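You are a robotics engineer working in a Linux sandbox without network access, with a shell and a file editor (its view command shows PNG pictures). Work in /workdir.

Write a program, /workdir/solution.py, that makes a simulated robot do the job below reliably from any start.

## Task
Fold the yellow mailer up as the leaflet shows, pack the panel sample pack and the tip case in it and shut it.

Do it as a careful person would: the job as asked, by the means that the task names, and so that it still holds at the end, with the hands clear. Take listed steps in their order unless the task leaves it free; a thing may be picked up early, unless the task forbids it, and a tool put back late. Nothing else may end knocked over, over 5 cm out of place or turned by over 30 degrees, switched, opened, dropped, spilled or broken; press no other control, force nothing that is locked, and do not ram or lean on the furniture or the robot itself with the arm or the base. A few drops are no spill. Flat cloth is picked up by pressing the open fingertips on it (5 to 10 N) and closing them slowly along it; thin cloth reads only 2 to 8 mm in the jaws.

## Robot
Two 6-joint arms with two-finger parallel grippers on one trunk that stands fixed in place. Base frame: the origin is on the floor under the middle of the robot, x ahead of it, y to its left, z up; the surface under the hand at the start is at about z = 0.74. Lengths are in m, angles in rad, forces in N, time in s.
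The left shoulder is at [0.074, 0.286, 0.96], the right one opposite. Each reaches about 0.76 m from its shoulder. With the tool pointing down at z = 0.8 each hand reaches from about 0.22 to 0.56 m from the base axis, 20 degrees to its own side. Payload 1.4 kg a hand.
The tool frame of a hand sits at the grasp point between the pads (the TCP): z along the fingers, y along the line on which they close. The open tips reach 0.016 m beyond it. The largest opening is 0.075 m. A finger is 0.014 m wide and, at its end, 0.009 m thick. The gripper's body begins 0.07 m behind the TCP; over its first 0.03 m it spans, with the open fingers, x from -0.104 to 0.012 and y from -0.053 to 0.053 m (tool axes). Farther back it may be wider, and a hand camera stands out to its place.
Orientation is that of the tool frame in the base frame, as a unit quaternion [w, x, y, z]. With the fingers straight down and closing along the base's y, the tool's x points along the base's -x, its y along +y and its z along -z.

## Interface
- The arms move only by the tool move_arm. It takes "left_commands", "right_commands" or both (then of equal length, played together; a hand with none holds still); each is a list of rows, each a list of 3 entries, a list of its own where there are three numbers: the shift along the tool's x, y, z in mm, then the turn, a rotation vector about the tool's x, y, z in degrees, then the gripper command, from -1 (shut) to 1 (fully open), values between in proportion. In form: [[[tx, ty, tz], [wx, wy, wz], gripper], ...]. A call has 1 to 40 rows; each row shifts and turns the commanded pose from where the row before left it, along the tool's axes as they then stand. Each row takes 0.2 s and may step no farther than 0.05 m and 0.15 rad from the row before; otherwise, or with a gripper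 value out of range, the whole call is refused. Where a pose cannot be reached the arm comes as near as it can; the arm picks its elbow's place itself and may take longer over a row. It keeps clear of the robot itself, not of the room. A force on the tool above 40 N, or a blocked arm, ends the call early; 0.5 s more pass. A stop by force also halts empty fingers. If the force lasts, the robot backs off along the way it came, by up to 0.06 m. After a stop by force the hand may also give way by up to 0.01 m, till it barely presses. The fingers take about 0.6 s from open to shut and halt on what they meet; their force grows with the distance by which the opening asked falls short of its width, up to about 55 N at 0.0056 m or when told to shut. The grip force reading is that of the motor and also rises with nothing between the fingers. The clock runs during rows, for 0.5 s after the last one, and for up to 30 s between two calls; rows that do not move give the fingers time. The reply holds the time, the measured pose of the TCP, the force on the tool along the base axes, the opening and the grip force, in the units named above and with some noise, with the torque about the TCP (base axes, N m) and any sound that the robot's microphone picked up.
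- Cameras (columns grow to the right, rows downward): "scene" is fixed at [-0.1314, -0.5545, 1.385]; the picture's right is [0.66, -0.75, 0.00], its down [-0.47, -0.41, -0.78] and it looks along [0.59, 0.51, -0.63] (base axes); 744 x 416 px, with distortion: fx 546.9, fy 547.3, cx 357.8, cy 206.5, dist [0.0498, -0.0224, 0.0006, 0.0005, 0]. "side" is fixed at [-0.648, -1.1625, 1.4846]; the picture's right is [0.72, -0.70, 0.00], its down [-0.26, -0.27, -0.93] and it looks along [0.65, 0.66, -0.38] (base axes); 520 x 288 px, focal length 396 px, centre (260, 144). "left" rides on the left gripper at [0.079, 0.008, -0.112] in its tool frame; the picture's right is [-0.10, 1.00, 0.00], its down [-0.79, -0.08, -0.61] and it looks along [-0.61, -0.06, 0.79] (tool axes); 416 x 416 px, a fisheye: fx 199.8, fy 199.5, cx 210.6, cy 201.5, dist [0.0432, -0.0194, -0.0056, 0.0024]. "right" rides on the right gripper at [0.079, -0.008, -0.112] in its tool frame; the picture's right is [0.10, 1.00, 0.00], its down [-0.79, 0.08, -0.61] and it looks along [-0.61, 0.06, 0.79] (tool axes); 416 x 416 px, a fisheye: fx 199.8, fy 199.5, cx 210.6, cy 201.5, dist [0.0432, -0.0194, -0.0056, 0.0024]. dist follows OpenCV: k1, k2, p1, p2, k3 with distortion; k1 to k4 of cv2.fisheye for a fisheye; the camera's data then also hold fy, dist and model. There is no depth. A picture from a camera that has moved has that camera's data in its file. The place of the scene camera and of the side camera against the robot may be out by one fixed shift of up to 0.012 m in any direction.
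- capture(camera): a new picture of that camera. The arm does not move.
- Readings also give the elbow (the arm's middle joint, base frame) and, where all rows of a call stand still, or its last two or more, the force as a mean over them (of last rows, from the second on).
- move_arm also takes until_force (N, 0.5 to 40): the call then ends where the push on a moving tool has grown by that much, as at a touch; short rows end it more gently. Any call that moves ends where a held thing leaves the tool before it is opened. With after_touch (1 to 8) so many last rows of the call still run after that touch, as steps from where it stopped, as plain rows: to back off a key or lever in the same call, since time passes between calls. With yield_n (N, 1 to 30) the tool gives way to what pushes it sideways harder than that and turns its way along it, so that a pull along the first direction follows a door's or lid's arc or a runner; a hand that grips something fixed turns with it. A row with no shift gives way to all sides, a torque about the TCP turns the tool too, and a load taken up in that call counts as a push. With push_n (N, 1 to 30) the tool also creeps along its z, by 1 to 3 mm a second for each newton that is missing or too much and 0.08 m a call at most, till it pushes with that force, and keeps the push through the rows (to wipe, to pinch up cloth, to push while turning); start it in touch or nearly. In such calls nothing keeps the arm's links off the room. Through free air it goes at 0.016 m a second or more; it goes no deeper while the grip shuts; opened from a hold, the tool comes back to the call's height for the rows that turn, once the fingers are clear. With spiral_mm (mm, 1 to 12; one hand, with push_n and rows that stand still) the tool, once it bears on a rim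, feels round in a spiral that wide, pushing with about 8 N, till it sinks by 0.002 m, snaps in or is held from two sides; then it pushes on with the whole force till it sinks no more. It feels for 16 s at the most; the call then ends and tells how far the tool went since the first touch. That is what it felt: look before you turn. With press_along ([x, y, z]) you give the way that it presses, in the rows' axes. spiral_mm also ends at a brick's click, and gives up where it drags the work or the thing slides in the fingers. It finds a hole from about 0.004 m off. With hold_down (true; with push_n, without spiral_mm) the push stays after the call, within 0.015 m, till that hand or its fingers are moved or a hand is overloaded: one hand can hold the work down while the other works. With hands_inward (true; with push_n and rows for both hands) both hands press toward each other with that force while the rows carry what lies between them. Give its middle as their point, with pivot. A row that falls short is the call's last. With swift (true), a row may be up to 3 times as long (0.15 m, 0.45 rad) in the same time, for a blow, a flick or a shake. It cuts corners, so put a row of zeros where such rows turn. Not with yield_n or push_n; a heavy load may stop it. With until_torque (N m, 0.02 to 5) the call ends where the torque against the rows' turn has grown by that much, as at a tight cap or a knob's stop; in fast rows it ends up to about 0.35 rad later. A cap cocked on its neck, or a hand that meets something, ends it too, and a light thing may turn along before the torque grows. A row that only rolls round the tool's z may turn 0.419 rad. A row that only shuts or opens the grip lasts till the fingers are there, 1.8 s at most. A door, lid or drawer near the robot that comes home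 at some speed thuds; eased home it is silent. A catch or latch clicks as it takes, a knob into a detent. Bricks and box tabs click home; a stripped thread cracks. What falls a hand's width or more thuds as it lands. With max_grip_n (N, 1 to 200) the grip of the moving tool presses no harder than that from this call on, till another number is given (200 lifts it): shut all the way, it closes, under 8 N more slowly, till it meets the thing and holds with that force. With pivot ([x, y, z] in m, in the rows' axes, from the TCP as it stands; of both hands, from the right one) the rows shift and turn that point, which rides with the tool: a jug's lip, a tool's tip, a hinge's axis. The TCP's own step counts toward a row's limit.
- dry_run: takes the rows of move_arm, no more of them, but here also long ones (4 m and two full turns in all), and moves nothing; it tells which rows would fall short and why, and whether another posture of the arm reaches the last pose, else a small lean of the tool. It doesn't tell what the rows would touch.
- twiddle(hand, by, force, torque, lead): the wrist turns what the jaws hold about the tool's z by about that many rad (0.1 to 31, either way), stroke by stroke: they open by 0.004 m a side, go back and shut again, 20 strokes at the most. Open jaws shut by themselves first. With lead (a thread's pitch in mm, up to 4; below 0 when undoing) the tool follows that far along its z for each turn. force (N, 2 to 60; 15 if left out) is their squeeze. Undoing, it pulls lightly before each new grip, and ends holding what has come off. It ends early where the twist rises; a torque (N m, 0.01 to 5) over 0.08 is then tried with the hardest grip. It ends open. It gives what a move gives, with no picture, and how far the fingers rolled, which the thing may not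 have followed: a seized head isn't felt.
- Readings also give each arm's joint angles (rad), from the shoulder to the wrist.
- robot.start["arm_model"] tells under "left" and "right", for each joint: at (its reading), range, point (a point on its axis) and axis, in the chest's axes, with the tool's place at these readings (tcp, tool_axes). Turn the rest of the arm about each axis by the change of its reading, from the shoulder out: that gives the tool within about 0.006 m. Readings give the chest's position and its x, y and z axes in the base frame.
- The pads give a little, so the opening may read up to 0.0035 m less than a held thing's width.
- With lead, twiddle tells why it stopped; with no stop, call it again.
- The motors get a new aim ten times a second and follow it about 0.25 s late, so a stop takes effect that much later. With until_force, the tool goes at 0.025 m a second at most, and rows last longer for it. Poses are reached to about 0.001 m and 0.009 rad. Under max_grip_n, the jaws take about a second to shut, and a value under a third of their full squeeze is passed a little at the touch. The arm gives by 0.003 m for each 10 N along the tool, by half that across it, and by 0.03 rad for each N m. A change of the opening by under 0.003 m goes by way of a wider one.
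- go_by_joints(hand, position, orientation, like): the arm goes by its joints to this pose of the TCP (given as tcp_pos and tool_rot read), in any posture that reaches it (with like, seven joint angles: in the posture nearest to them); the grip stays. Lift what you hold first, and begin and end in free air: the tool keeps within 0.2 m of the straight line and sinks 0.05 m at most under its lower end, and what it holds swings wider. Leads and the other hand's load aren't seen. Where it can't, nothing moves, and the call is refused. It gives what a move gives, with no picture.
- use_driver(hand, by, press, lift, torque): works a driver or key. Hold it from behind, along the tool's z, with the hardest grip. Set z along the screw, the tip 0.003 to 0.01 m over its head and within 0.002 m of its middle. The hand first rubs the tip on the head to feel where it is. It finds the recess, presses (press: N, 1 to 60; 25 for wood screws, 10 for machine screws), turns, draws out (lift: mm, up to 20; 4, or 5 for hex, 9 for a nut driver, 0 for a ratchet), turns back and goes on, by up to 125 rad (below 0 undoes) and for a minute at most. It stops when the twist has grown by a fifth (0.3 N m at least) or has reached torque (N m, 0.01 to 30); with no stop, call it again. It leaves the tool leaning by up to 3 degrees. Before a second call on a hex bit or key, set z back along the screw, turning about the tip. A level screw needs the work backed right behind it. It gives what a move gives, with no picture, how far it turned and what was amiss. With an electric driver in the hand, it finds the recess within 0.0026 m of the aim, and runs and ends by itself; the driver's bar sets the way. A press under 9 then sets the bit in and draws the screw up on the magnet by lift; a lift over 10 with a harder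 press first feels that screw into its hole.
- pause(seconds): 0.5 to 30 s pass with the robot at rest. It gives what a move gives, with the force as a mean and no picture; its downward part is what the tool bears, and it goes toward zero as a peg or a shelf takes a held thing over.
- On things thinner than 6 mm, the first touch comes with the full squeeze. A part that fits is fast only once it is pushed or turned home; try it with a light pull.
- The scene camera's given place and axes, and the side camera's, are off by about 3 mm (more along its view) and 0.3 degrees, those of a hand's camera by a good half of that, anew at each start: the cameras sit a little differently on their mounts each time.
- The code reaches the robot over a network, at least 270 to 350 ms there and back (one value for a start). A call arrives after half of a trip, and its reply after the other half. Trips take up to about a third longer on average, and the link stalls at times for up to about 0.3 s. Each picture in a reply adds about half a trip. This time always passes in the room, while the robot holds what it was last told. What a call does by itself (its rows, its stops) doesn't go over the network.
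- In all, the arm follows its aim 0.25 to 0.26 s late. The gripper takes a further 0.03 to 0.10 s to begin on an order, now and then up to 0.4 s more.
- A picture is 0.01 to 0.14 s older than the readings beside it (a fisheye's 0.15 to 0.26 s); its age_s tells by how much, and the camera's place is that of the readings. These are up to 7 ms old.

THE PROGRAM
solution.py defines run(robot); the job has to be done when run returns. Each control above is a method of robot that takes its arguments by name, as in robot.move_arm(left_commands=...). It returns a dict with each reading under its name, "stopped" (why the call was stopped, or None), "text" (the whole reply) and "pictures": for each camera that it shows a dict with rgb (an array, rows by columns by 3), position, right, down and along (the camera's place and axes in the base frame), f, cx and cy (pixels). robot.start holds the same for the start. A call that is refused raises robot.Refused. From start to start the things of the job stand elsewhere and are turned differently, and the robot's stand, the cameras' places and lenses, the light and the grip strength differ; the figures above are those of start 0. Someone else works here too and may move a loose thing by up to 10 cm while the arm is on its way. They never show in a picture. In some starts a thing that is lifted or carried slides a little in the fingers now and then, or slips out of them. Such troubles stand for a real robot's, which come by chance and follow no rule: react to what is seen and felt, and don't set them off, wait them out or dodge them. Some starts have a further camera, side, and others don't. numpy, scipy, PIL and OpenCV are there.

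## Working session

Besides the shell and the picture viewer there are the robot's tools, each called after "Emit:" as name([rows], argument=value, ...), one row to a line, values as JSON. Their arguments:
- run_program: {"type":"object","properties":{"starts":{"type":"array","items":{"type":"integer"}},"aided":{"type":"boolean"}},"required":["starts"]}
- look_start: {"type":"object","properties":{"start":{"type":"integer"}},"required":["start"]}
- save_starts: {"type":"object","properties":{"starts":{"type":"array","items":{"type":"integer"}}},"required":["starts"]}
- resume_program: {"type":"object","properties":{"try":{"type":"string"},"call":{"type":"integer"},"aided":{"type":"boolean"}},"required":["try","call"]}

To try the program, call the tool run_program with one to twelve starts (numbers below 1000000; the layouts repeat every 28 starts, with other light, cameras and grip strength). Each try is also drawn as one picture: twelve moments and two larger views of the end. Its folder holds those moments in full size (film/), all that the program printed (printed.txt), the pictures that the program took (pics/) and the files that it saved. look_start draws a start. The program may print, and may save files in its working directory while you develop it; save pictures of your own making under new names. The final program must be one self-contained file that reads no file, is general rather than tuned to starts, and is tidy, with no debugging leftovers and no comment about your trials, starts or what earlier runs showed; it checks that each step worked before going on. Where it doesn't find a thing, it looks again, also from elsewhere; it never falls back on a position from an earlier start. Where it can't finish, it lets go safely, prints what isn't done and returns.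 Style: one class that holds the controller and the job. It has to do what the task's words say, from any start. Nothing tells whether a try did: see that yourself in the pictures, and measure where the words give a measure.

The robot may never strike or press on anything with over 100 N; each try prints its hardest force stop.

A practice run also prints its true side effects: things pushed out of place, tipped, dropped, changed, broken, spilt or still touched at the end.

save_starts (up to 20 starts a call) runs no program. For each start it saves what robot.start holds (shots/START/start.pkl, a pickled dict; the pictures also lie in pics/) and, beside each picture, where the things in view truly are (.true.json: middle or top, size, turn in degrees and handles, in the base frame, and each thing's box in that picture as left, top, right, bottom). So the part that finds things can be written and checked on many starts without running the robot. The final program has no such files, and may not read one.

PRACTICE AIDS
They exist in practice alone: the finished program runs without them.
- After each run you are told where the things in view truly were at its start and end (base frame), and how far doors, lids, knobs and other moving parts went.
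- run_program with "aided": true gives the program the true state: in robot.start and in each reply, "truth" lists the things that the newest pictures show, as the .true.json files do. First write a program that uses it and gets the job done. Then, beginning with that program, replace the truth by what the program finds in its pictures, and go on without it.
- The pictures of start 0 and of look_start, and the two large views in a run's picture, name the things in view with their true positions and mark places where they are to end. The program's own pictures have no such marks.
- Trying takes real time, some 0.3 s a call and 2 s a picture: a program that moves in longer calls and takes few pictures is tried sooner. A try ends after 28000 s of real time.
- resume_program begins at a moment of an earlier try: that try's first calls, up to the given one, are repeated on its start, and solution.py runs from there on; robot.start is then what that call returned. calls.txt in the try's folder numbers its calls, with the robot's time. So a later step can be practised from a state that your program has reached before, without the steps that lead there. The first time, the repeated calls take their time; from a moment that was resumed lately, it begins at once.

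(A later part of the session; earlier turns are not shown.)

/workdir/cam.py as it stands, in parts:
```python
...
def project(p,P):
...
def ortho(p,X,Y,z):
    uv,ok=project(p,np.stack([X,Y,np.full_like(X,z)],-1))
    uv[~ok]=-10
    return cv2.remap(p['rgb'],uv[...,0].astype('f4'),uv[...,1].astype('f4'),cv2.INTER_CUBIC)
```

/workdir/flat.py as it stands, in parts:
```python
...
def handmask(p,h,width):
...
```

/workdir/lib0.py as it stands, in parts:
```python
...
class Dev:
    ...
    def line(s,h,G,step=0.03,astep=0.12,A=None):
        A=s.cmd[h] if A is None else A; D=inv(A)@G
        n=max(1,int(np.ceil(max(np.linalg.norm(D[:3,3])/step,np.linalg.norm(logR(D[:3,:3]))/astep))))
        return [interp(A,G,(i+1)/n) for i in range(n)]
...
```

```bash
cd /workdir; ls; ls runs | tail -5
```

```text
__pycache__
cal.pkl
cal1.py
cal2.py
cal3.py
cal4.py
cal6.pkl
cam.py
chk.py
dev.py
e1.py
flat.py
geo.py
last.sh
lib0.py
mask1.py
pics
runs
shots
solution.py
start0
tmpl.py
tmpl2.py
v
023_start6
024_start6
025_start6
026_start6
027_start6
```

```bash
cd /workdir; cat lib0.py; cat dev.py; cat cam.py; cat flat.py
```

```text
import numpy as np, pickle, os
from scipy.spatial.transform import Rotation as Rot
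def rv(v): return Rot.from_rotvec(v).as_matrix()
def logR(R): return Rot.from_matrix(R).as_rotvec()
def T(R=np.eye(3),p=(0,0,0)):
    M=np.eye(4); M[:3,:3]=R; M[:3,3]=p; return M
def inv(M): return T(M[:3,:3].T,-M[:3,:3].T@M[:3,3])
DOWN=np.diag([-1.,1,-1])
J=[0,1,3,4,5,6]
class Kin:
    def __init__(s,m,chest=(0,0,0.96)):
        s.at=np.array(m['at'])[J]; s.rng=np.array(m['range'])[J]
        s.pt=np.array(m['point'])[J]+chest; s.ax=np.array(m['axis'])[J]; s.ax/=np.linalg.norm(s.ax,axis=1)[:,None]
        U,_,V=np.linalg.svd(np.array(m['tool_axes']).T)
        s.T0=T(U@V,np.array(m['tcp'])+chest)
        s.K=[np.array([[0,-a[2],a[1]],[a[2],0,-a[0]],[-a[1],a[0],0]]) for a in s.ax]
    def fk(s,q,jac=False):
        M=np.eye(4); A=[];P=[]
        for i in range(6):
            A.append(M[:3,:3]@s.ax[i]); P.append(M[:3,:3]@s.pt[i]+M[:3,3])
            d=q[i]-s.at[i]; R=np.eye(3)+np.sin(d)*s.K[i]+(1-np.cos(d))*s.K[i]@s.K[i]
            M=M@T(R,s.pt[i]-R@s.pt[i])
        M=M@s.T0
        if not jac: return M
        A=np.array(A);P=np.array(P)
        return M,np.vstack([np.cross(A,M[:3,3]-P).T,A.T]),P
    def ik(s,G,q,margin=0.02,it=40):
        q=np.array(q,float)
        for _ in range(it):
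            M,Jm,_p=s.fk(q,True)
            e=np.r_[G[:3,3]-M[:3,3],logR(G[:3,:3]@M[:3,:3].T)]
            w=np.array([1,1,1,.2,.2,.2])
            if np.linalg.norm(e*w)<2e-5: break
            Jw=Jm*w[:,None]
            dq=np.linalg.solve(Jw.T@Jw+1e-5*np.eye(6),Jw.T@(e*w))
            dq*=min(1,0.4/np.abs(dq).max())
            q=np.clip(q+dq,s.rng[:,0]+margin,s.rng[:,1]-margin)
        return q,np.linalg.norm(e*w)
def quat(q): return Rot.from_quat([q[1],q[2],q[3],q[0]]).as_matrix()
def interp(A,B,t): return T(A[:3,:3]@rv(t*logR(A[:3,:3].T@B[:3,:3])),A[:3,3]+t*(B[:3,3]-A[:3,3]))
class Dev:
    def __init__(s,robot):
        s.robot=robot; s.r=robot.start; s.log=[]
        s.kin={h:Kin(robot.start['arm_model'][h]) for h in ('left','right')}
        s.cmd={h:s.pose(h) for h in s.kin}; s.grip={h:1. for h in s.kin}
        s.log.append(('start',dict(robot.start)))
    def pose(s,h): return T(quat(s.r[h+'_tool_rot']),s.r[h+'_tcp_pos'])
    def q(s,h): return np.array(s.r[h+'_joint angles'])[J]
    def rows(s,h,poses,grip):
        out=[];c=s.cmd[h]
        for P in poses:
            D=inv(c)@P; out.append([(D[:3,3]*1000).tolist(),np.degrees(logR(D[:3,:3])).tolist(),float(grip)]); c=P
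        return out
    def line(s,h,G,step=0.03,astep=0.12,A=None):
        A=s.cmd[h] if A is None else A; D=inv(A)@G
        n=max(1,int(np.ceil(max(np.linalg.norm(D[:3,3])/step,np.linalg.norm(logR(D[:3,:3]))/astep))))
        return [interp(A,G,(i+1)/n) for i in range(n)]
    def play(s,h,poses,grip=None,**kw):
        if grip is not None: s.grip[h]=grip
        for i in range(0,len(poses),40):
            part=poses[i:i+40]
            s.r=s.robot.move_arm(**{h+'_commands':s.rows(h,part,s.grip[h])},**kw)
            s.cmd[h]=part[-1]
            s.log.append(('move',h,s.cmd[h].copy(),s.r))
            for k,v in s.r.items():
                if 'out of reach' in k: print('SHORT',v); s.cmd[h]=s.pose(h)
            if s.r['stopped']: s.cmd[h]=s.pose(h)
            if s.r['stopped']: print('STOP',s.r['stopped'][:70]); break
    def go(s,h,G,grip=None,step=0.03,wait=0,**kw):
        s.play(h,s.line(h,G,step)+[G]*wait,grip,**kw)
    def snap(s,c):
        r=s.robot.capture(camera=c); s.log.append(('pic',c,r,s.r)); return r['pictures'][c]
    def show(s,h,tag=''):
        M=s.pose(h); C=s.cmd[h]; qc,_=s.kin[h].ik(C,s.q(h),0)
        print(tag,h[0],'t',s.r['t'],'p',np.round(M[:3,3]*1000,1),'err',np.round((M[:3,3]-C[:3,3])*1000,1),'dq',np.round((s.q(h)-qc)*1000).astype(int),'F',s.r[h+'_ft_force'])
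    def save(s): pickle.dump(s.log,open('log.pkl','wb'))
def grav(kin,q):
    M,Jm,P=kin.fk(q,True); A=Jm[3:].T
    ms=[(1.5,(P[1]+P[2])/2,1),(1.0,(P[2]+P[3])/2,2),(.45,(P[3]+P[4])/2,3),(.4,P[5],4),(.6,(M@[-.044,0,-.09,1])[:3],5)]
    tau=np.zeros(6)
    for m,c,k in ms:
        d=c-P[:k+1]; tau[:k+1]+=-9.8*m*(A[:k+1,0]*d[:,1]-A[:k+1,1]*d[:,0])
    return tau
import sys; sys.path.insert(0,'/workdir')
from flat import *
np.set_printoptions(suppress=True,precision=1,linewidth=200)
Z=np.array([0,0,1.])
SHORT={'front wall':'F','back wall':'B','lid':'lid','tuck flap':'tuck'}
for s_ in ('left','right'):
    for a_,b_ in {'front ear':'fe','back ear':'be','outer wall':'ow','wall top':'top','inner wall':'iw','lid wing':'wing'}.items(): SHORT[s_+' '+a_]=s_[0].upper()+b_
def tool(yaw,lean=(0,0)):
    "yaw in deg about z; lean: the wrist is displaced toward this direction by |lean| deg"
    l=np.radians(np.array([lean[0],lean[1],0.]))
    return rv(np.cross(Z,l))@rv(Z*np.radians(yaw))@DOWN
class D2(Dev):
    def __init__(s,robot):
        super().__init__(robot); s.dp={h:np.zeros(3) for h in s.kin}; s.dR={h:np.eye(3) for h in s.kin}; s.ang={}; s.B=None; s.th={}; s.truth(robot.start)
    def truth(s,r):
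        for t in r.get('truth',[]):
            s.th[t['name']]=t
            if t['name']=='yellow mailer': s.B=T(rv(Z*np.radians(t['yaw'])),(t['centre'][0],t['centre'][1],0.74)); s.tilt=t['tilt']
            elif 'now' in t: s.ang[SHORT[t['name'][14:]]]=t['now']
    def state(s,tag=''):
        s.truth(s.r); print(tag,'#%d'%s.ncall(),'box',s.B[:2,3]*1000,round(np.degrees(np.arctan2(s.B[1,0],s.B[0,0]))),'tilt',s.tilt,' '.join(f'{k}={v:.1f}' for k,v in s.ang.items() if abs(v)>=0.6))
    def ncall(s): return len(s.log)-1
    def sight(s,h,keep=True):
        p=s.snap(h); s.truth(s.log[-1][2]); C,e,n=fitflat(p,s.B@T(p=(0,0,0.0015)),handmask(p,h,s.r[h+'_gripper_width']))
        M=s.kin[h].fk(s.q(h)); X=T((inv(s.pose(h))@camT(p))[:3,:3],(0.079,0.008 if h=='left' else -0.008,-0.112)); Mt=C@inv(X)
        if keep: s.dp[h]=Mt[:3,3]-M[:3,3]; s.dR[h]=Mt[:3,:3]@M[:3,:3].T
        print('sight',h[0],round(e,2),n,'tcp in box',(inv(s.B)@Mt)[:3,3]*1000,'dp',(Mt-M)[:3,3]*1000,np.degrees(logR(Mt[:3,:3]@M[:3,:3].T)))
        return Mt
    def at(s,h,R,p,pt=(0,0,0.016)):
        "command pose that puts tool point pt at box-frame p (mm), R in box frame"
        G=s.B@T(R,np.array(p)/1000)@T(p=-np.array(pt))
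        return T(s.dR[h].T@G[:3,:3],G[:3,3]-s.dp[h])
    def where(s,h,pt=(0,0,0.016)):
        M=s.kin[h].fk(s.q(h)); G=T(s.dR[h]@M[:3,:3],M[:3,3]+s.dp[h]); return (inv(s.B)@G@T(p=pt))[:3,3]*1000
    def rep(s,h,tag='',pt=(0,0,0.016)):
        s.state(f"{tag} {h[0]} tip {s.where(h,pt)} F {s.B[:3,:3].T@np.array(s.r[h+'_ft_force'])} w {s.r[h+'_gripper_width']}")
    def boxyaw(s): return np.degrees(np.arctan2(s.B[1,0],s.B[0,0]))
import glob,copy
class D3(D2):
    def __init__(s,robot,run=None,call=None):
        s.n0=0
        if run is None: super().__init__(robot); s.keep(); return
        S=pickle.load(open(glob.glob(f'/workdir/runs/{run}*/state.pkl')[0],'rb'))
        s.robot=robot; s.r=robot.start; s.log=[('start',dict(robot.start))]; s.n0=call
        s.__dict__.update(copy.deepcopy(S[call])); s.states=S; s.truth(robot.start)
        if 't' not in s.r: s.r=s.last
    def keep(s):
        if not hasattr(s,'states'): s.states={}
        s.last={k:v for k,v in s.r.items() if k!='pictures'}
        s.states[s.ncall()]=copy.deepcopy({k:getattr(s,k) for k in ('kin','cmd','grip','dp','dR','ang','B','th','tilt','last')})
    def ncall(s): return len(s.log)-1+s.n0
    def play(s,*a,**k): super().play(*a,**k); s.truth(s.r); s.keep()
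    def sight(s,*a,**k): M=super().sight(*a,**k); s.keep(); return M
    def snap(s,c): p=super().snap(c); s.truth(s.log[-1][2]); s.keep(); return p
    def save(s): super().save(); pickle.dump(s.states,open('state.pkl','wb'))
CAL=pickle.load(open('/workdir/cal6.pkl','rb'))
class D4(D3):
    def dq(s,h,q): y=CAL[h]; return y[:6]+y[12:18]*grav(s.kin[h],q)
    def true(s,h): q=s.q(h); return s.kin[h].fk(q+s.dq(h,q))
    def at(s,h,R,p,pt=(0,0,0.016),q=None):
        G=s.B@T(R,np.array(p)/1000)@T(p=-np.array(pt)); k=s.kin[h]
        q,e=k.ik(G,s.q(h),-0.06)
        if e>1e-3: print('IK FAIL',h,p,round(e,4),np.round(q,2).tolist())
        return k.fk(q-s.dq(h,q))
    def where(s,h,pt=(0,0,0.016)): return (inv(s.B)@s.true(h)@T(p=pt))[:3,3]*1000
    def path(s,h,L,pt=(0,0,0.016),step=0.01,**kw):
        P=[];A=s.cmd[h]
        for R,p in L:
            G=s.at(h,R,p,pt); P+=s.line(h,G,step,A=A); A=G
        s.play(h,P,**kw)
class D5(D4):
    def tip(s,h,sg,dy=0.): return (0,sg*(s.r[h+'_gripper_width']/2+dy),0.016)
    def lean(s,h): z=(inv(s.B)@s.true(h))[:3,2]; return np.degrees(np.arctan2(-z[:2],-z[2]))
    def rep2(s,h,tag=''):
        Rb=s.B[:3,:3].T
        s.state(f"{tag} +{s.where(h,s.tip(h,1))} -{s.where(h,s.tip(h,-1))} lean {s.lean(h)} F {Rb@np.array(s.r[h+'_ft_force'])} M {Rb@np.array(s.r[h+'_wrist_torque'])*10} g {s.r[h+'_grasp_force']}")
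    def state(s,tag=''):
        s.truth(s.r); print(tag,'#%d'%s.ncall(),'B',np.round(s.B[:2,3]*1000).astype(int),round(s.boxyaw()),s.tilt or '',' '.join(f'{k}={v:.0f}' for k,v in s.ang.items() if abs(v)>=1.5))
    def pause(s,t): s.r=s.robot.pause(seconds=t); s.log.append(('pause',s.r)); s.truth(s.r); s.keep()
def G(w): return w/37.5-1
def play2(s,h,L,**kw):
    "L: list of (pose, opening in mm)"
    for i in range(0,len(L),40):
        part=L[i:i+40]; rows=s.rows(h,[p for p,_ in part],0)
        for r,(_,w) in zip(rows,part): r[2]=float(np.clip(G(w),-1,1))
        s.r=s.robot.move_arm(**{h+'_commands':rows},**kw); s.cmd[h]=part[-1][0]; s.grip[h]=rows[-1][2]
        s.log.append(('move',h,s.cmd[h].copy(),s.r)); s.truth(s.r)
        for k,v in s.r.items():
            if 'out of reach' in k: print('SHORT',v); s.cmd[h]=s.pose(h)
        if s.r['stopped']: s.cmd[h]=s.pose(h); print('STOP',s.r['stopped'][:90]); s.keep(); break
        s.keep()
D5.play2=play2
def sync(s,h): s.cmd[h]=s.pose(h)
D5.sync=sync
def servo(s,h,R,p,pt=(0,0,0.016),tol=0.4,n=4,axes=(1,1,1)):
    G=s.at(h,R,p,pt); s.go(h,G)
    for i in range(n):
        e=(np.array(p)-s.where(h,pt))*axes
        if np.abs(e).max()<tol: break
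        s.go(h,T(p=s.B[:3,:3]@e/1000*0.9)@s.cmd[h])
    return (s.cmd[h]-G)[:3,3]
D5.servo=servo
import numpy as np, cv2
def project(p,P):
    P=np.asarray(P,float); d=P-np.asarray(p['position'])
    x=d@np.asarray(p['right']); y=d@np.asarray(p['down']); z=d@np.asarray(p['along'])
    f=p['f']; fy=p.get('fy',f); m=p.get('model')
    if m=='fisheye':
        r=np.hypot(x,y)+1e-12; th=np.arctan2(r,z); k=p['dist']; t2=th*th
        td=th*(1+t2*(k[0]+t2*(k[1]+t2*(k[2]+t2*k[3]))))
        return np.stack([f*x/r*td+p['cx'],fy*y/r*td+p['cy']],-1), th<1.3
    zz=np.maximum(z,1e-3); a=x/zz;b=y/zz; r2=a*a+b*b
    if m=='radial':
        k1,k2,p1,p2,k3=p['dist']; g=1+r2*(k1+r2*(k2+r2*k3))
        a,b=a*g+2*p1*a*b+p2*(r2+2*a*a), b*g+p1*(r2+2*b*b)+2*p2*a*b
    return np.stack([f*a+p['cx'],fy*b+p['cy']],-1),(z>0.05)&(r2<1.2)
def ortho(p,X,Y,z):
    uv,ok=project(p,np.stack([X,Y,np.full_like(X,z)],-1))
    uv[~ok]=-10
    return cv2.remap(p['rgb'],uv[...,0].astype('f4'),uv[...,1].astype('f4'),cv2.INTER_CUBIC)
import numpy as np
from scipy.optimize import least_squares
from scipy.ndimage import map_coordinates, gaussian_filter
from cam import project
from lib0 import *
half=[(0,271.2),(52,271.2),(60,269.7),(66.2,265.4),(70.5,259),(72,251),(72,220),None,(80,211),(126.3,194.5),(126.3,160),(115,143),(105,131),(95,122.5),None,(88,110.8),(110,109.5),(134,96.5),(134,60),None,(136,55.3),(147,55.3),None,(150,51),(211,48),(211,39),None,(211,16),(211,-16),None,(211,-39),(211,-48),(150,-51),None,(147,-55.3),(136,-55.3),None,(134,-60),(134,-96.5),(110,-109.5),(88,-110.8),None,(83,-112.4),(12,-112.4),None,
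(79.3,39),(79.3,18),None,(83.7,18),(83.7,39),None,(79.3,-18),(79.3,-39),None,(83.7,-39),(83.7,-18)]
def samples(half,step=5):
    P=[];N=[]
    for a,b in zip(half[:-1],half[1:]):
        if a is None or b is None: continue
        a=np.array(a,float);b=np.array(b,float);l=np.linalg.norm(b-a);n=max(1,int(l/step));t=(b-a)/l
        for i in range(n):
            p=a+(b-a)*(i+.5)/n; nn=np.array([-t[1],t[0]])
            for s in (1,-1): P.append([s*p[0],p[1],1.]);N.append([s*nn[0],nn[1],0])
    return np.array(P)/1000,np.array(N)
FP,FN=samples(half)
def yel(rgb):
    f=rgb.astype('f4'); return (f[...,0]+f[...,1])/2-f[...,2]
def camT(p):
    U,_,V=np.linalg.svd(np.c_[p['right'],p['down'],p['along']]); return T(U@V,p['position'])
def withT(p,M):
    q=dict(p); q['right'],q['down'],q['along'],q['position']=M[:3].T; return q
def nudge(M,x): return T(rv(x[3:])@M[:3,:3],M[:3,3]+x[:3])
import cv2
def handmask(p,h,width):
    m=np.zeros(p['rgb'].shape[:2],'u1'); sg=1 if h=='left' else -1
    q=dict(p); q.update(position=np.array([.079,.008*sg,-.112]),right=np.array([-.102*sg,.995,0]),down=np.array([-.786,-.08*sg,-.613]),along=np.array([-.61,-.063*sg,.79]))
    for s in (1,-1):
        w=width/2
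        V=np.array([(x,s*(w+y),z) for x,y,z in [(.006,-.001,.018),(.006,.005,.018),(-.008,-.001,.018),(-.008,.005,.018),(.012,-.001,-.06),(.012,.022,-.06),(.01,.017,-.035),(-.06,-.002,-.06),(-.06,.02,-.06)]])
        cv2.fillConvexPoly(m,cv2.convexHull(project(q,V)[0].astype('i4')),1)
    cv2.fillConvexPoly(m,np.int32([(100,258),(320,258),(320,330),(280,415),(145,415),(100,330)]),1)
    yy,xx=np.indices(m.shape); m[np.hypot(xx-208,yy-208)>214]=1; m[:3]=1;m[-3:]=1;m[:,:3]=1;m[:,-3:]=1
    return cv2.dilate(m,np.ones((5,5),'u1'))>0
def fitflat(p,B,mask,P=FP,N=FN):
    "true camera pose given the mailer pose B"
    y=gaussian_filter(yel(p['rgb']),0.6); x=np.zeros(6); C=inv(B)@camT(p)
    for rad in (24,16,12,8,5,3,3):
        q=withT(p,nudge(C,x)); uv,ok=project(q,P); t=project(q,P+1e-4*np.c_[N[:,1],-N[:,0],N[:,2]])[0]-uv; n=np.c_[-t[:,1],t[:,0]]; n/=np.linalg.norm(n,axis=1)[:,None]
        n*=np.sign(((project(q,P+1e-4*N)[0]-uv)*n).sum(1))[:,None]
        s=np.arange(-rad,rad+.01,.25); S=uv[:,None]+s[None,:,None]*n[:,None]
        v=map_coordinates(y,[S[...,1],S[...,0]],order=1); g=v[:,:-4]-v[:,4:]; hid=map_coordinates(mask.astype('u1'),[S[...,1],S[...,0]],order=0,cval=1)>0; g[hid[:,2:-2]]=0; ok&=~hid[:,len(s)//2]; k=g.argmax(1); gm=g.max(1); d=s[k+2]
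        ok&=(gm>12)
        tg=uv+d[:,None]*n
        f=lambda x:np.r_[((project(withT(p,nudge(C,x)),P[ok])[0]-tg[ok])*n[ok]).sum(1),x[:3]/0.005,x[3:]/0.05]
        r=least_squares(f,x,loss='cauchy',f_scale=max(.5,rad/5),x_scale=[.01]*3+[.05]*3); x=r.x
    fitflat.data=(P[ok],tg[ok],n[ok]); fitflat.J=r.jac
    return B@nudge(C,x),np.median(np.abs(r.fun)),ok.sum()
```

View /workdir/start0/pics/000_scene.png

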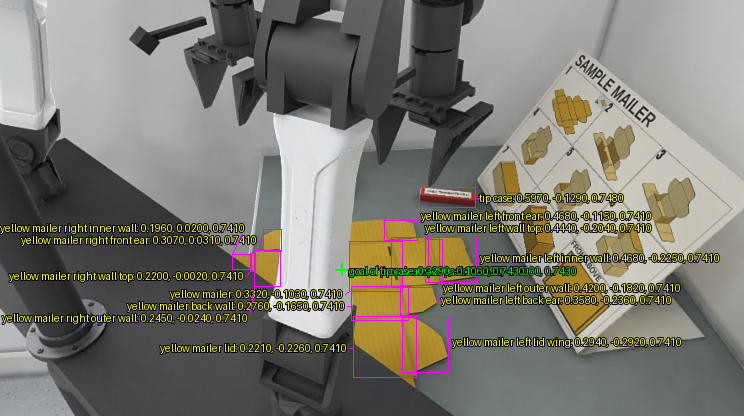

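View /workdir/v/m0.png

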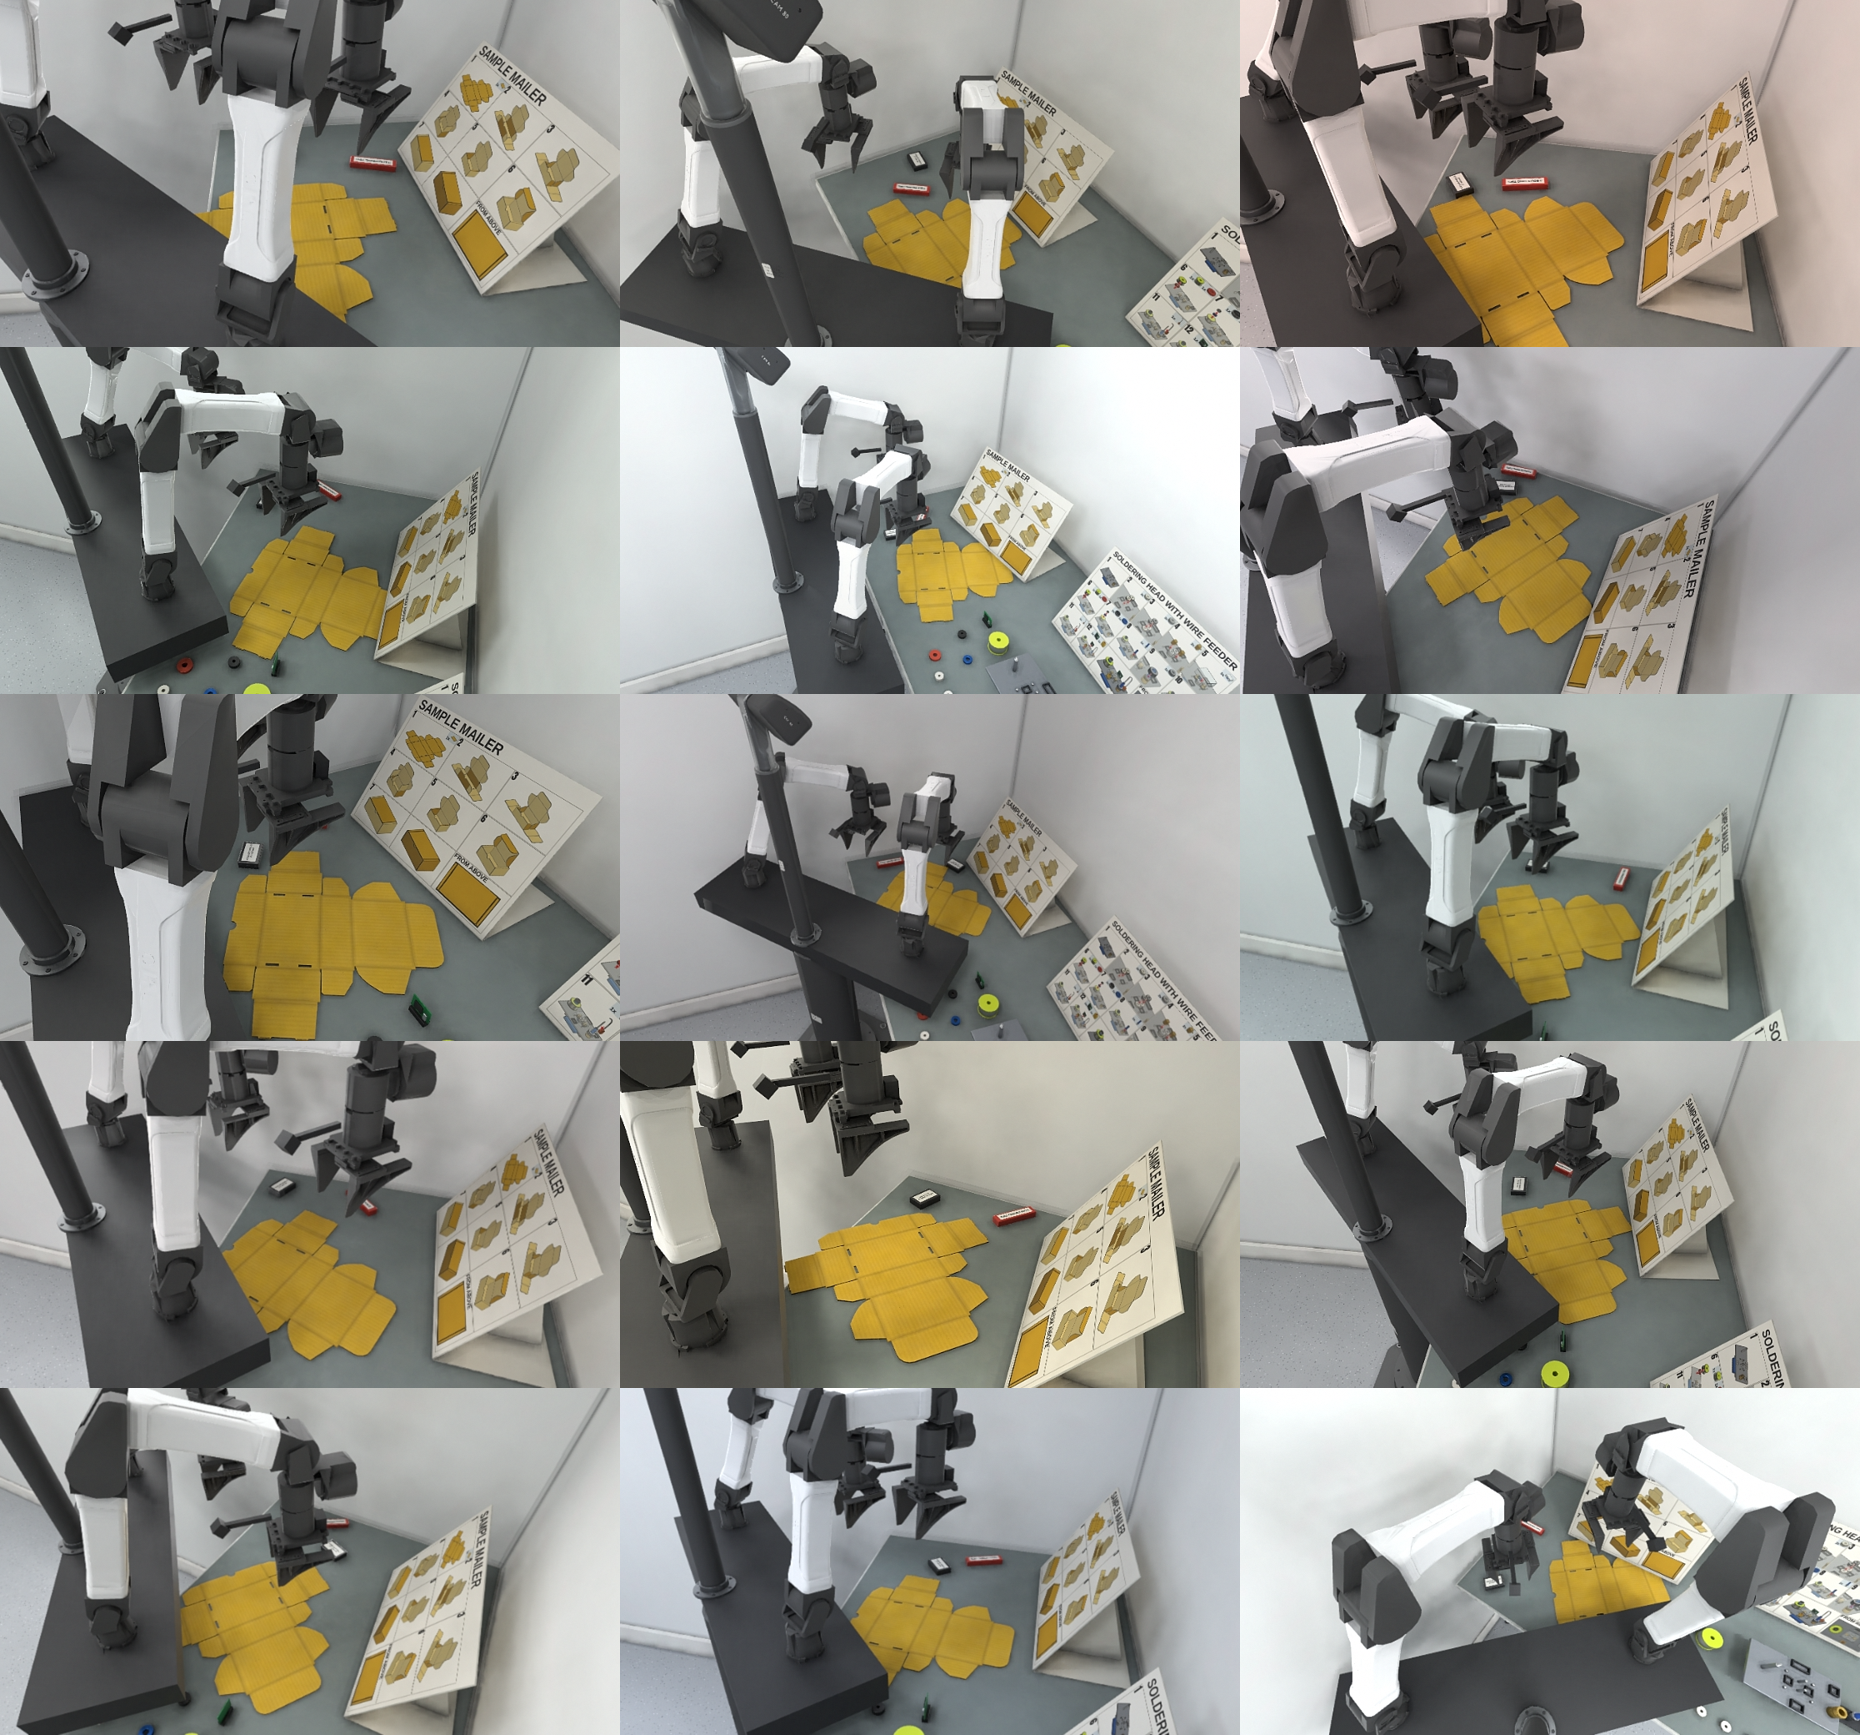

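```bash
cd /workdir; ls v pics runs/027_start6 runs/027_start6/film; cat solution.py; cat shots/6/pics/000_scene.true.json | head -c 3500
```

```text
pics:

runs/027_start6:
calls.txt
film
film.png
log.pkl
pics
printed.txt
solution.py
state.pkl

runs/027_start6/film:
00_13s.png
01_25s.png
02_30s.png
03_43s.png
04_55s.png
05_63s.png
06_103s.png
07_109s.png
08_124s.png
09_165s.png
10_200s.png
11_201s.png

v:
a.png
left.png
m0.png
m1.png
right.png
import sys; sys.path.insert(0,'/workdir')
from dev import *
def run(robot):
  d=D5(robot,'011',7); h='right'; y0=-d.boxyaw()
  try:
    R=tool(90,(4,0)); pt=(0,-0.0375,0.016); Y=4
    def arc(a,r): a=np.radians(a); return (151+r*np.cos(a),Y,z0+r*np.sin(a))
    d.path(h,[(R,(215,Y,50))],pt,step=0.04,grip=1); d.snap(h)
    rr=34
    for k in range(4):
      d.path(h,[(R,(217,Y,30))],pt,step=0.03,grip=1); d.sync(h)
      d.path(h,[(R,(215,Y,4))],pt); z=d.where(h,pt)[2]; z0=4-z-1.2; d.path(h,[(R,(215,Y,z0))],pt)
      ll=4+(62-rr)*.27; big=d.ang['Riw']+d.ang['Rtop']>3
      d.path(h,[(tool(90,(4+(213-x)*.27,0)),(x,Y,z0)) for x in np.linspace(211,151+rr,4)]+[(tool(90,(ll,0)),np.add(arc(a,58),(-(58-rr),0,0))) for a in np.arange(8,81 if big else 41,8)],pt); d.rep2(h,f'arc')
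      x,_,z=d.where(h,pt); d.sync(h); d.path(h,[(R,(x+15,Y,z)),(R,(225,Y,z))],pt); d.snap(h); d.state('released')
      if d.ang['Riw']+d.ang['Rtop']>25: break
    d.path(h,[(R,(225,Y,100))],pt); pt=(0,0,0.016); R=tool(90,(15,0))
    d.path(h,[(R,(225,Y,100))],pt,grip=-1); 
    def arc(a,r): a=np.radians(a); return (154+r*np.cos(a),Y,3+r*np.sin(a))
    d.path(h,[(R,arc(10,70)),(R,arc(10,45))],pt)
    for amax,t in ((100,0),(100,30),(125,0),(150,0),(180,0),(180,30)):
      d.path(h,[(R,arc(a,45)) for a in np.arange(25,amax-9,10)]+[(R,arc(amax-10,45))],pt); d.snap(h); d.rep2(h,f'push {amax}')
      if t: d.pause(t)
      d.path(h,[(R,arc(a,45)) for a in np.arange(amax-20,19,-10)],pt); d.snap(h); d.state(f'released {t}')
    d.pause(30); d.state('later')
    d.snap('scene')
  finally: d.save()
{"time_s": 0.0, "things": [{"name": "yellow mailer", "centre": [0.323, -0.022, 0.741], "size": [0.176, 0.108, 0.003], "yaw": -117.0, "tilt": 0, "foot_top_z": [0.74, 0.743], "box": [308, 238, 386, 331]}, {"name": "panel sample pack", "centre": [0.323, 0.189, 0.749], "size": [0.066, 0.044, 0.018], "yaw": 59.0, "tilt": 0, "foot_top_z": [0.74, 0.758], "box": [285, 177, 316, 211]}, {"name": "yellow mailer inside", "top": [0.327, -0.024, 0.743], "size": [0.132, 0.081], "yaw": -117.0}, {"name": "tip case", "centre": [0.482, 0.252, 0.748], "size": [0.104, 0.026, 0.017], "yaw": -38.0, "tilt": 0, "foot_top_z": [0.74, 0.757]}, {"name": "yellow mailer right front ear", "centre": [0.2, -0.081, 0.741], "handles": [[0.195, -0.099, 0.741]], "moves": "turns", "axis": [-0.89, 0.46, 0.0], "pivot": [0.209, -0.059, 0.741], "now": -0.0, "shut_open": [90.0, 0.0], "box": [267, 324, 306, 357]}, {"name": "yellow mailer front wall", "centre": [0.249, 0.016, 0.741], "moves": "turns", "axis": [0.46, 0.89, 0.0], "pivot":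 [0.275, 0.003, 0.741], "now": 0.0, "shut_open": [90.0, 0.0], "box": [267, 237, 320, 327]}, {"name": "yellow mailer right outer wall", "centre": [0.269, -0.127, 0.741], "moves": "turns", "axis": [-0.89, 0.46, 0.0], "pivot": [0.283, -0.101, 0.741], "now": -0.0, "shut_open": [90.0, 0.0], "box": [303, 327, 385, 370]}, {"name": "yellow mailer right wall top", "centre": [0.254, -0.156, 0.741], "moves": "turns", "axis": [-0.89, 0.46, 0.0], "pivot": [0.256, -0.153, 0.741], "now": 0.0, "shut_open": [90.0, 0.0], "box": [305, 365, 381, 373]}, {"name": "yellow mailer left front ear", "centre": [0.3, 0.112, 0.741], "handles": [[0.312, 0.126, 0.741]], "moves": "turns", "axis": [0.89, -0.46, 0.0], "pivot": [0.287, 0.092, 0.741], "now": -0.0, "shut_open": [90.0, 0.0], "box": [286, 216, 321, 239]}, {"name": "yellow mailer right back ear", "centre": [0.346, -0.156, 0.741], "handles": [[0.334, -0.171, 0.741]], "moves": "turns", "axis": [-0.89, 0.46, 0.0], "pivot": [0.359, -0.136, 0.741], "now": 0.0, "shut_open": [90.0, 0.0], "box": [386, 329, 424, 362]}, {"name": "yellow mailer back wall", "centre": [0.397, -0.061, 0.741], "moves": "turns", "axis": [-0.46, -0.89, 0.0], "pivot": [0.371, -0.047, 0.741], "now": -0.0, "shut_open": [90.0, 0.0], "box": [383, 241, 426, 332]}, {"name": "yellow mailer right inner wall", "centre": [0.239, -0.185, 0.741], "handles": [[0.229, -0.204, 0.741]], "moves": "turns", "axis": [-0.89, 0.46, 0.0], "pivot": [0.252, -0.159, 0.741], "now": 0.0, "shut_open": [90.0, 0.0], "box": [302, 370, 381, 416]}, {"name": "yellow mailer left wall top", "centre": [0.392, 0.112, 0.741], "moves": "turns", "axis": [0.89, -0.46, 0.0], "pivot": [0.391, 0.109, 0.741], "now": 0.0, "shut_open": [90.0, 0.0], "box": [325, 210, 384, 215]}, {"name": "yellow mailer left inner wall", "centre":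 [0.407, 0.141, 0.741], "handles": [[0.417, 0.159, 0.741]], "moves": "turns", "axis": [0.89, -0.46, 0.0], "pivot": [0.394, 0.115, 0.741], "now": 0.0, "shut_open": [90.0, 0.0], "box": [325, 188, 384, 212]}, {"name": "yellow mailer left outer wall", "centre": [0.377, 0.083, 0.741], "moves": "turns", "axis": [0.89, -0.46, 0.0], "pivot": [0.364, 0.056, 0.741], "now": -0.0, "shut_open": [90.0, 0.0], "box": [319, 212, 386, 240]}, {"name": "yellow mailer left back ear", "centre": [0.446, 0.037, 0.741], "handles": [[0.451, 0.055, 0.741]], "moves": "turns", "axis": [0.89, -0.46, 0.0], "pivot": [0.437, 0.015, 0.741], "now": 0.0, "shut_open": [90.0, 0.0], "box": [387, 220, 419, 243]}]}
```

```bash
cd /workdir; cat > ov.py <<'E'
import sys; from dev import *
from cam import ortho
res=0.003
xs=np.arange(0.95,-0.05,-res); ys=np.arange(0.55,-0.65,-res)
X,Y=np.meshgrid(xs,ys,indexing='ij')
tiles=[]
for n in map(int,sys.argv[1:]):
    S=pickle.load(open(f'shots/{n}/start.pkl','rb')); P=S['pictures']
    acc=np.zeros(X.shape+(3,)); best=np.zeros(X.shape)
    for c in ('left','right','scene'):
        p=P[c]; uv,ok=project(p,np.stack([X,Y,np.full_like(X,.74)],-1)); H,W=p['rgb'].shape[:2]
        ok&=(uv[...,0]>1)&(uv[...,0]<W-2)&(uv[...,1]>1)&(uv[...,1]<H-2)
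        im=ortho(p,X,Y,.74)
        if c!='scene':
            m=handmask(p,c,0.075); ok&=~m[np.clip(uv[...,1],0,H-1).astype(int),np.clip(uv[...,0],0,W-1).astype(int)]
        d=np.hypot(X-p['position'][0],Y-p['position'][1]); w=ok/(0.2+d)*(0.01 if c=='scene' else 1)
        acc[w>best]=im[w>best]; best=np.maximum(best,w)
    im=acc.astype('u1').copy()
    px=lambda x,y:(int((0.55-y)/res),int((0.95-x)/res))
    for x in (0.2,0.4,0.6,0.8): cv2.line(im,px(x,.55),px(x,-.65),(0,255,255),1)
    for y in (-.4,-.2,0,.2,.4): cv2.line(im,px(.95,y),px(-.05,y),(0,255,255) if y else (255,0,255),1)
    cv2.putText(im,str(n),(5,25),0,0.9,(255,0,0),2); tiles.append(im)
while len(tiles)%5: tiles.append(tiles[0]*0)
cv2.imwrite('v/a.png',np.vstack([np.hstack(tiles[i:i+5]) for i in range(0,len(tiles),5)])[...,::-1])
E
python ov.py 0 1 2 3 4 5 6 8 9 10 11 12 13 14 15
```

```text
(no output)
```

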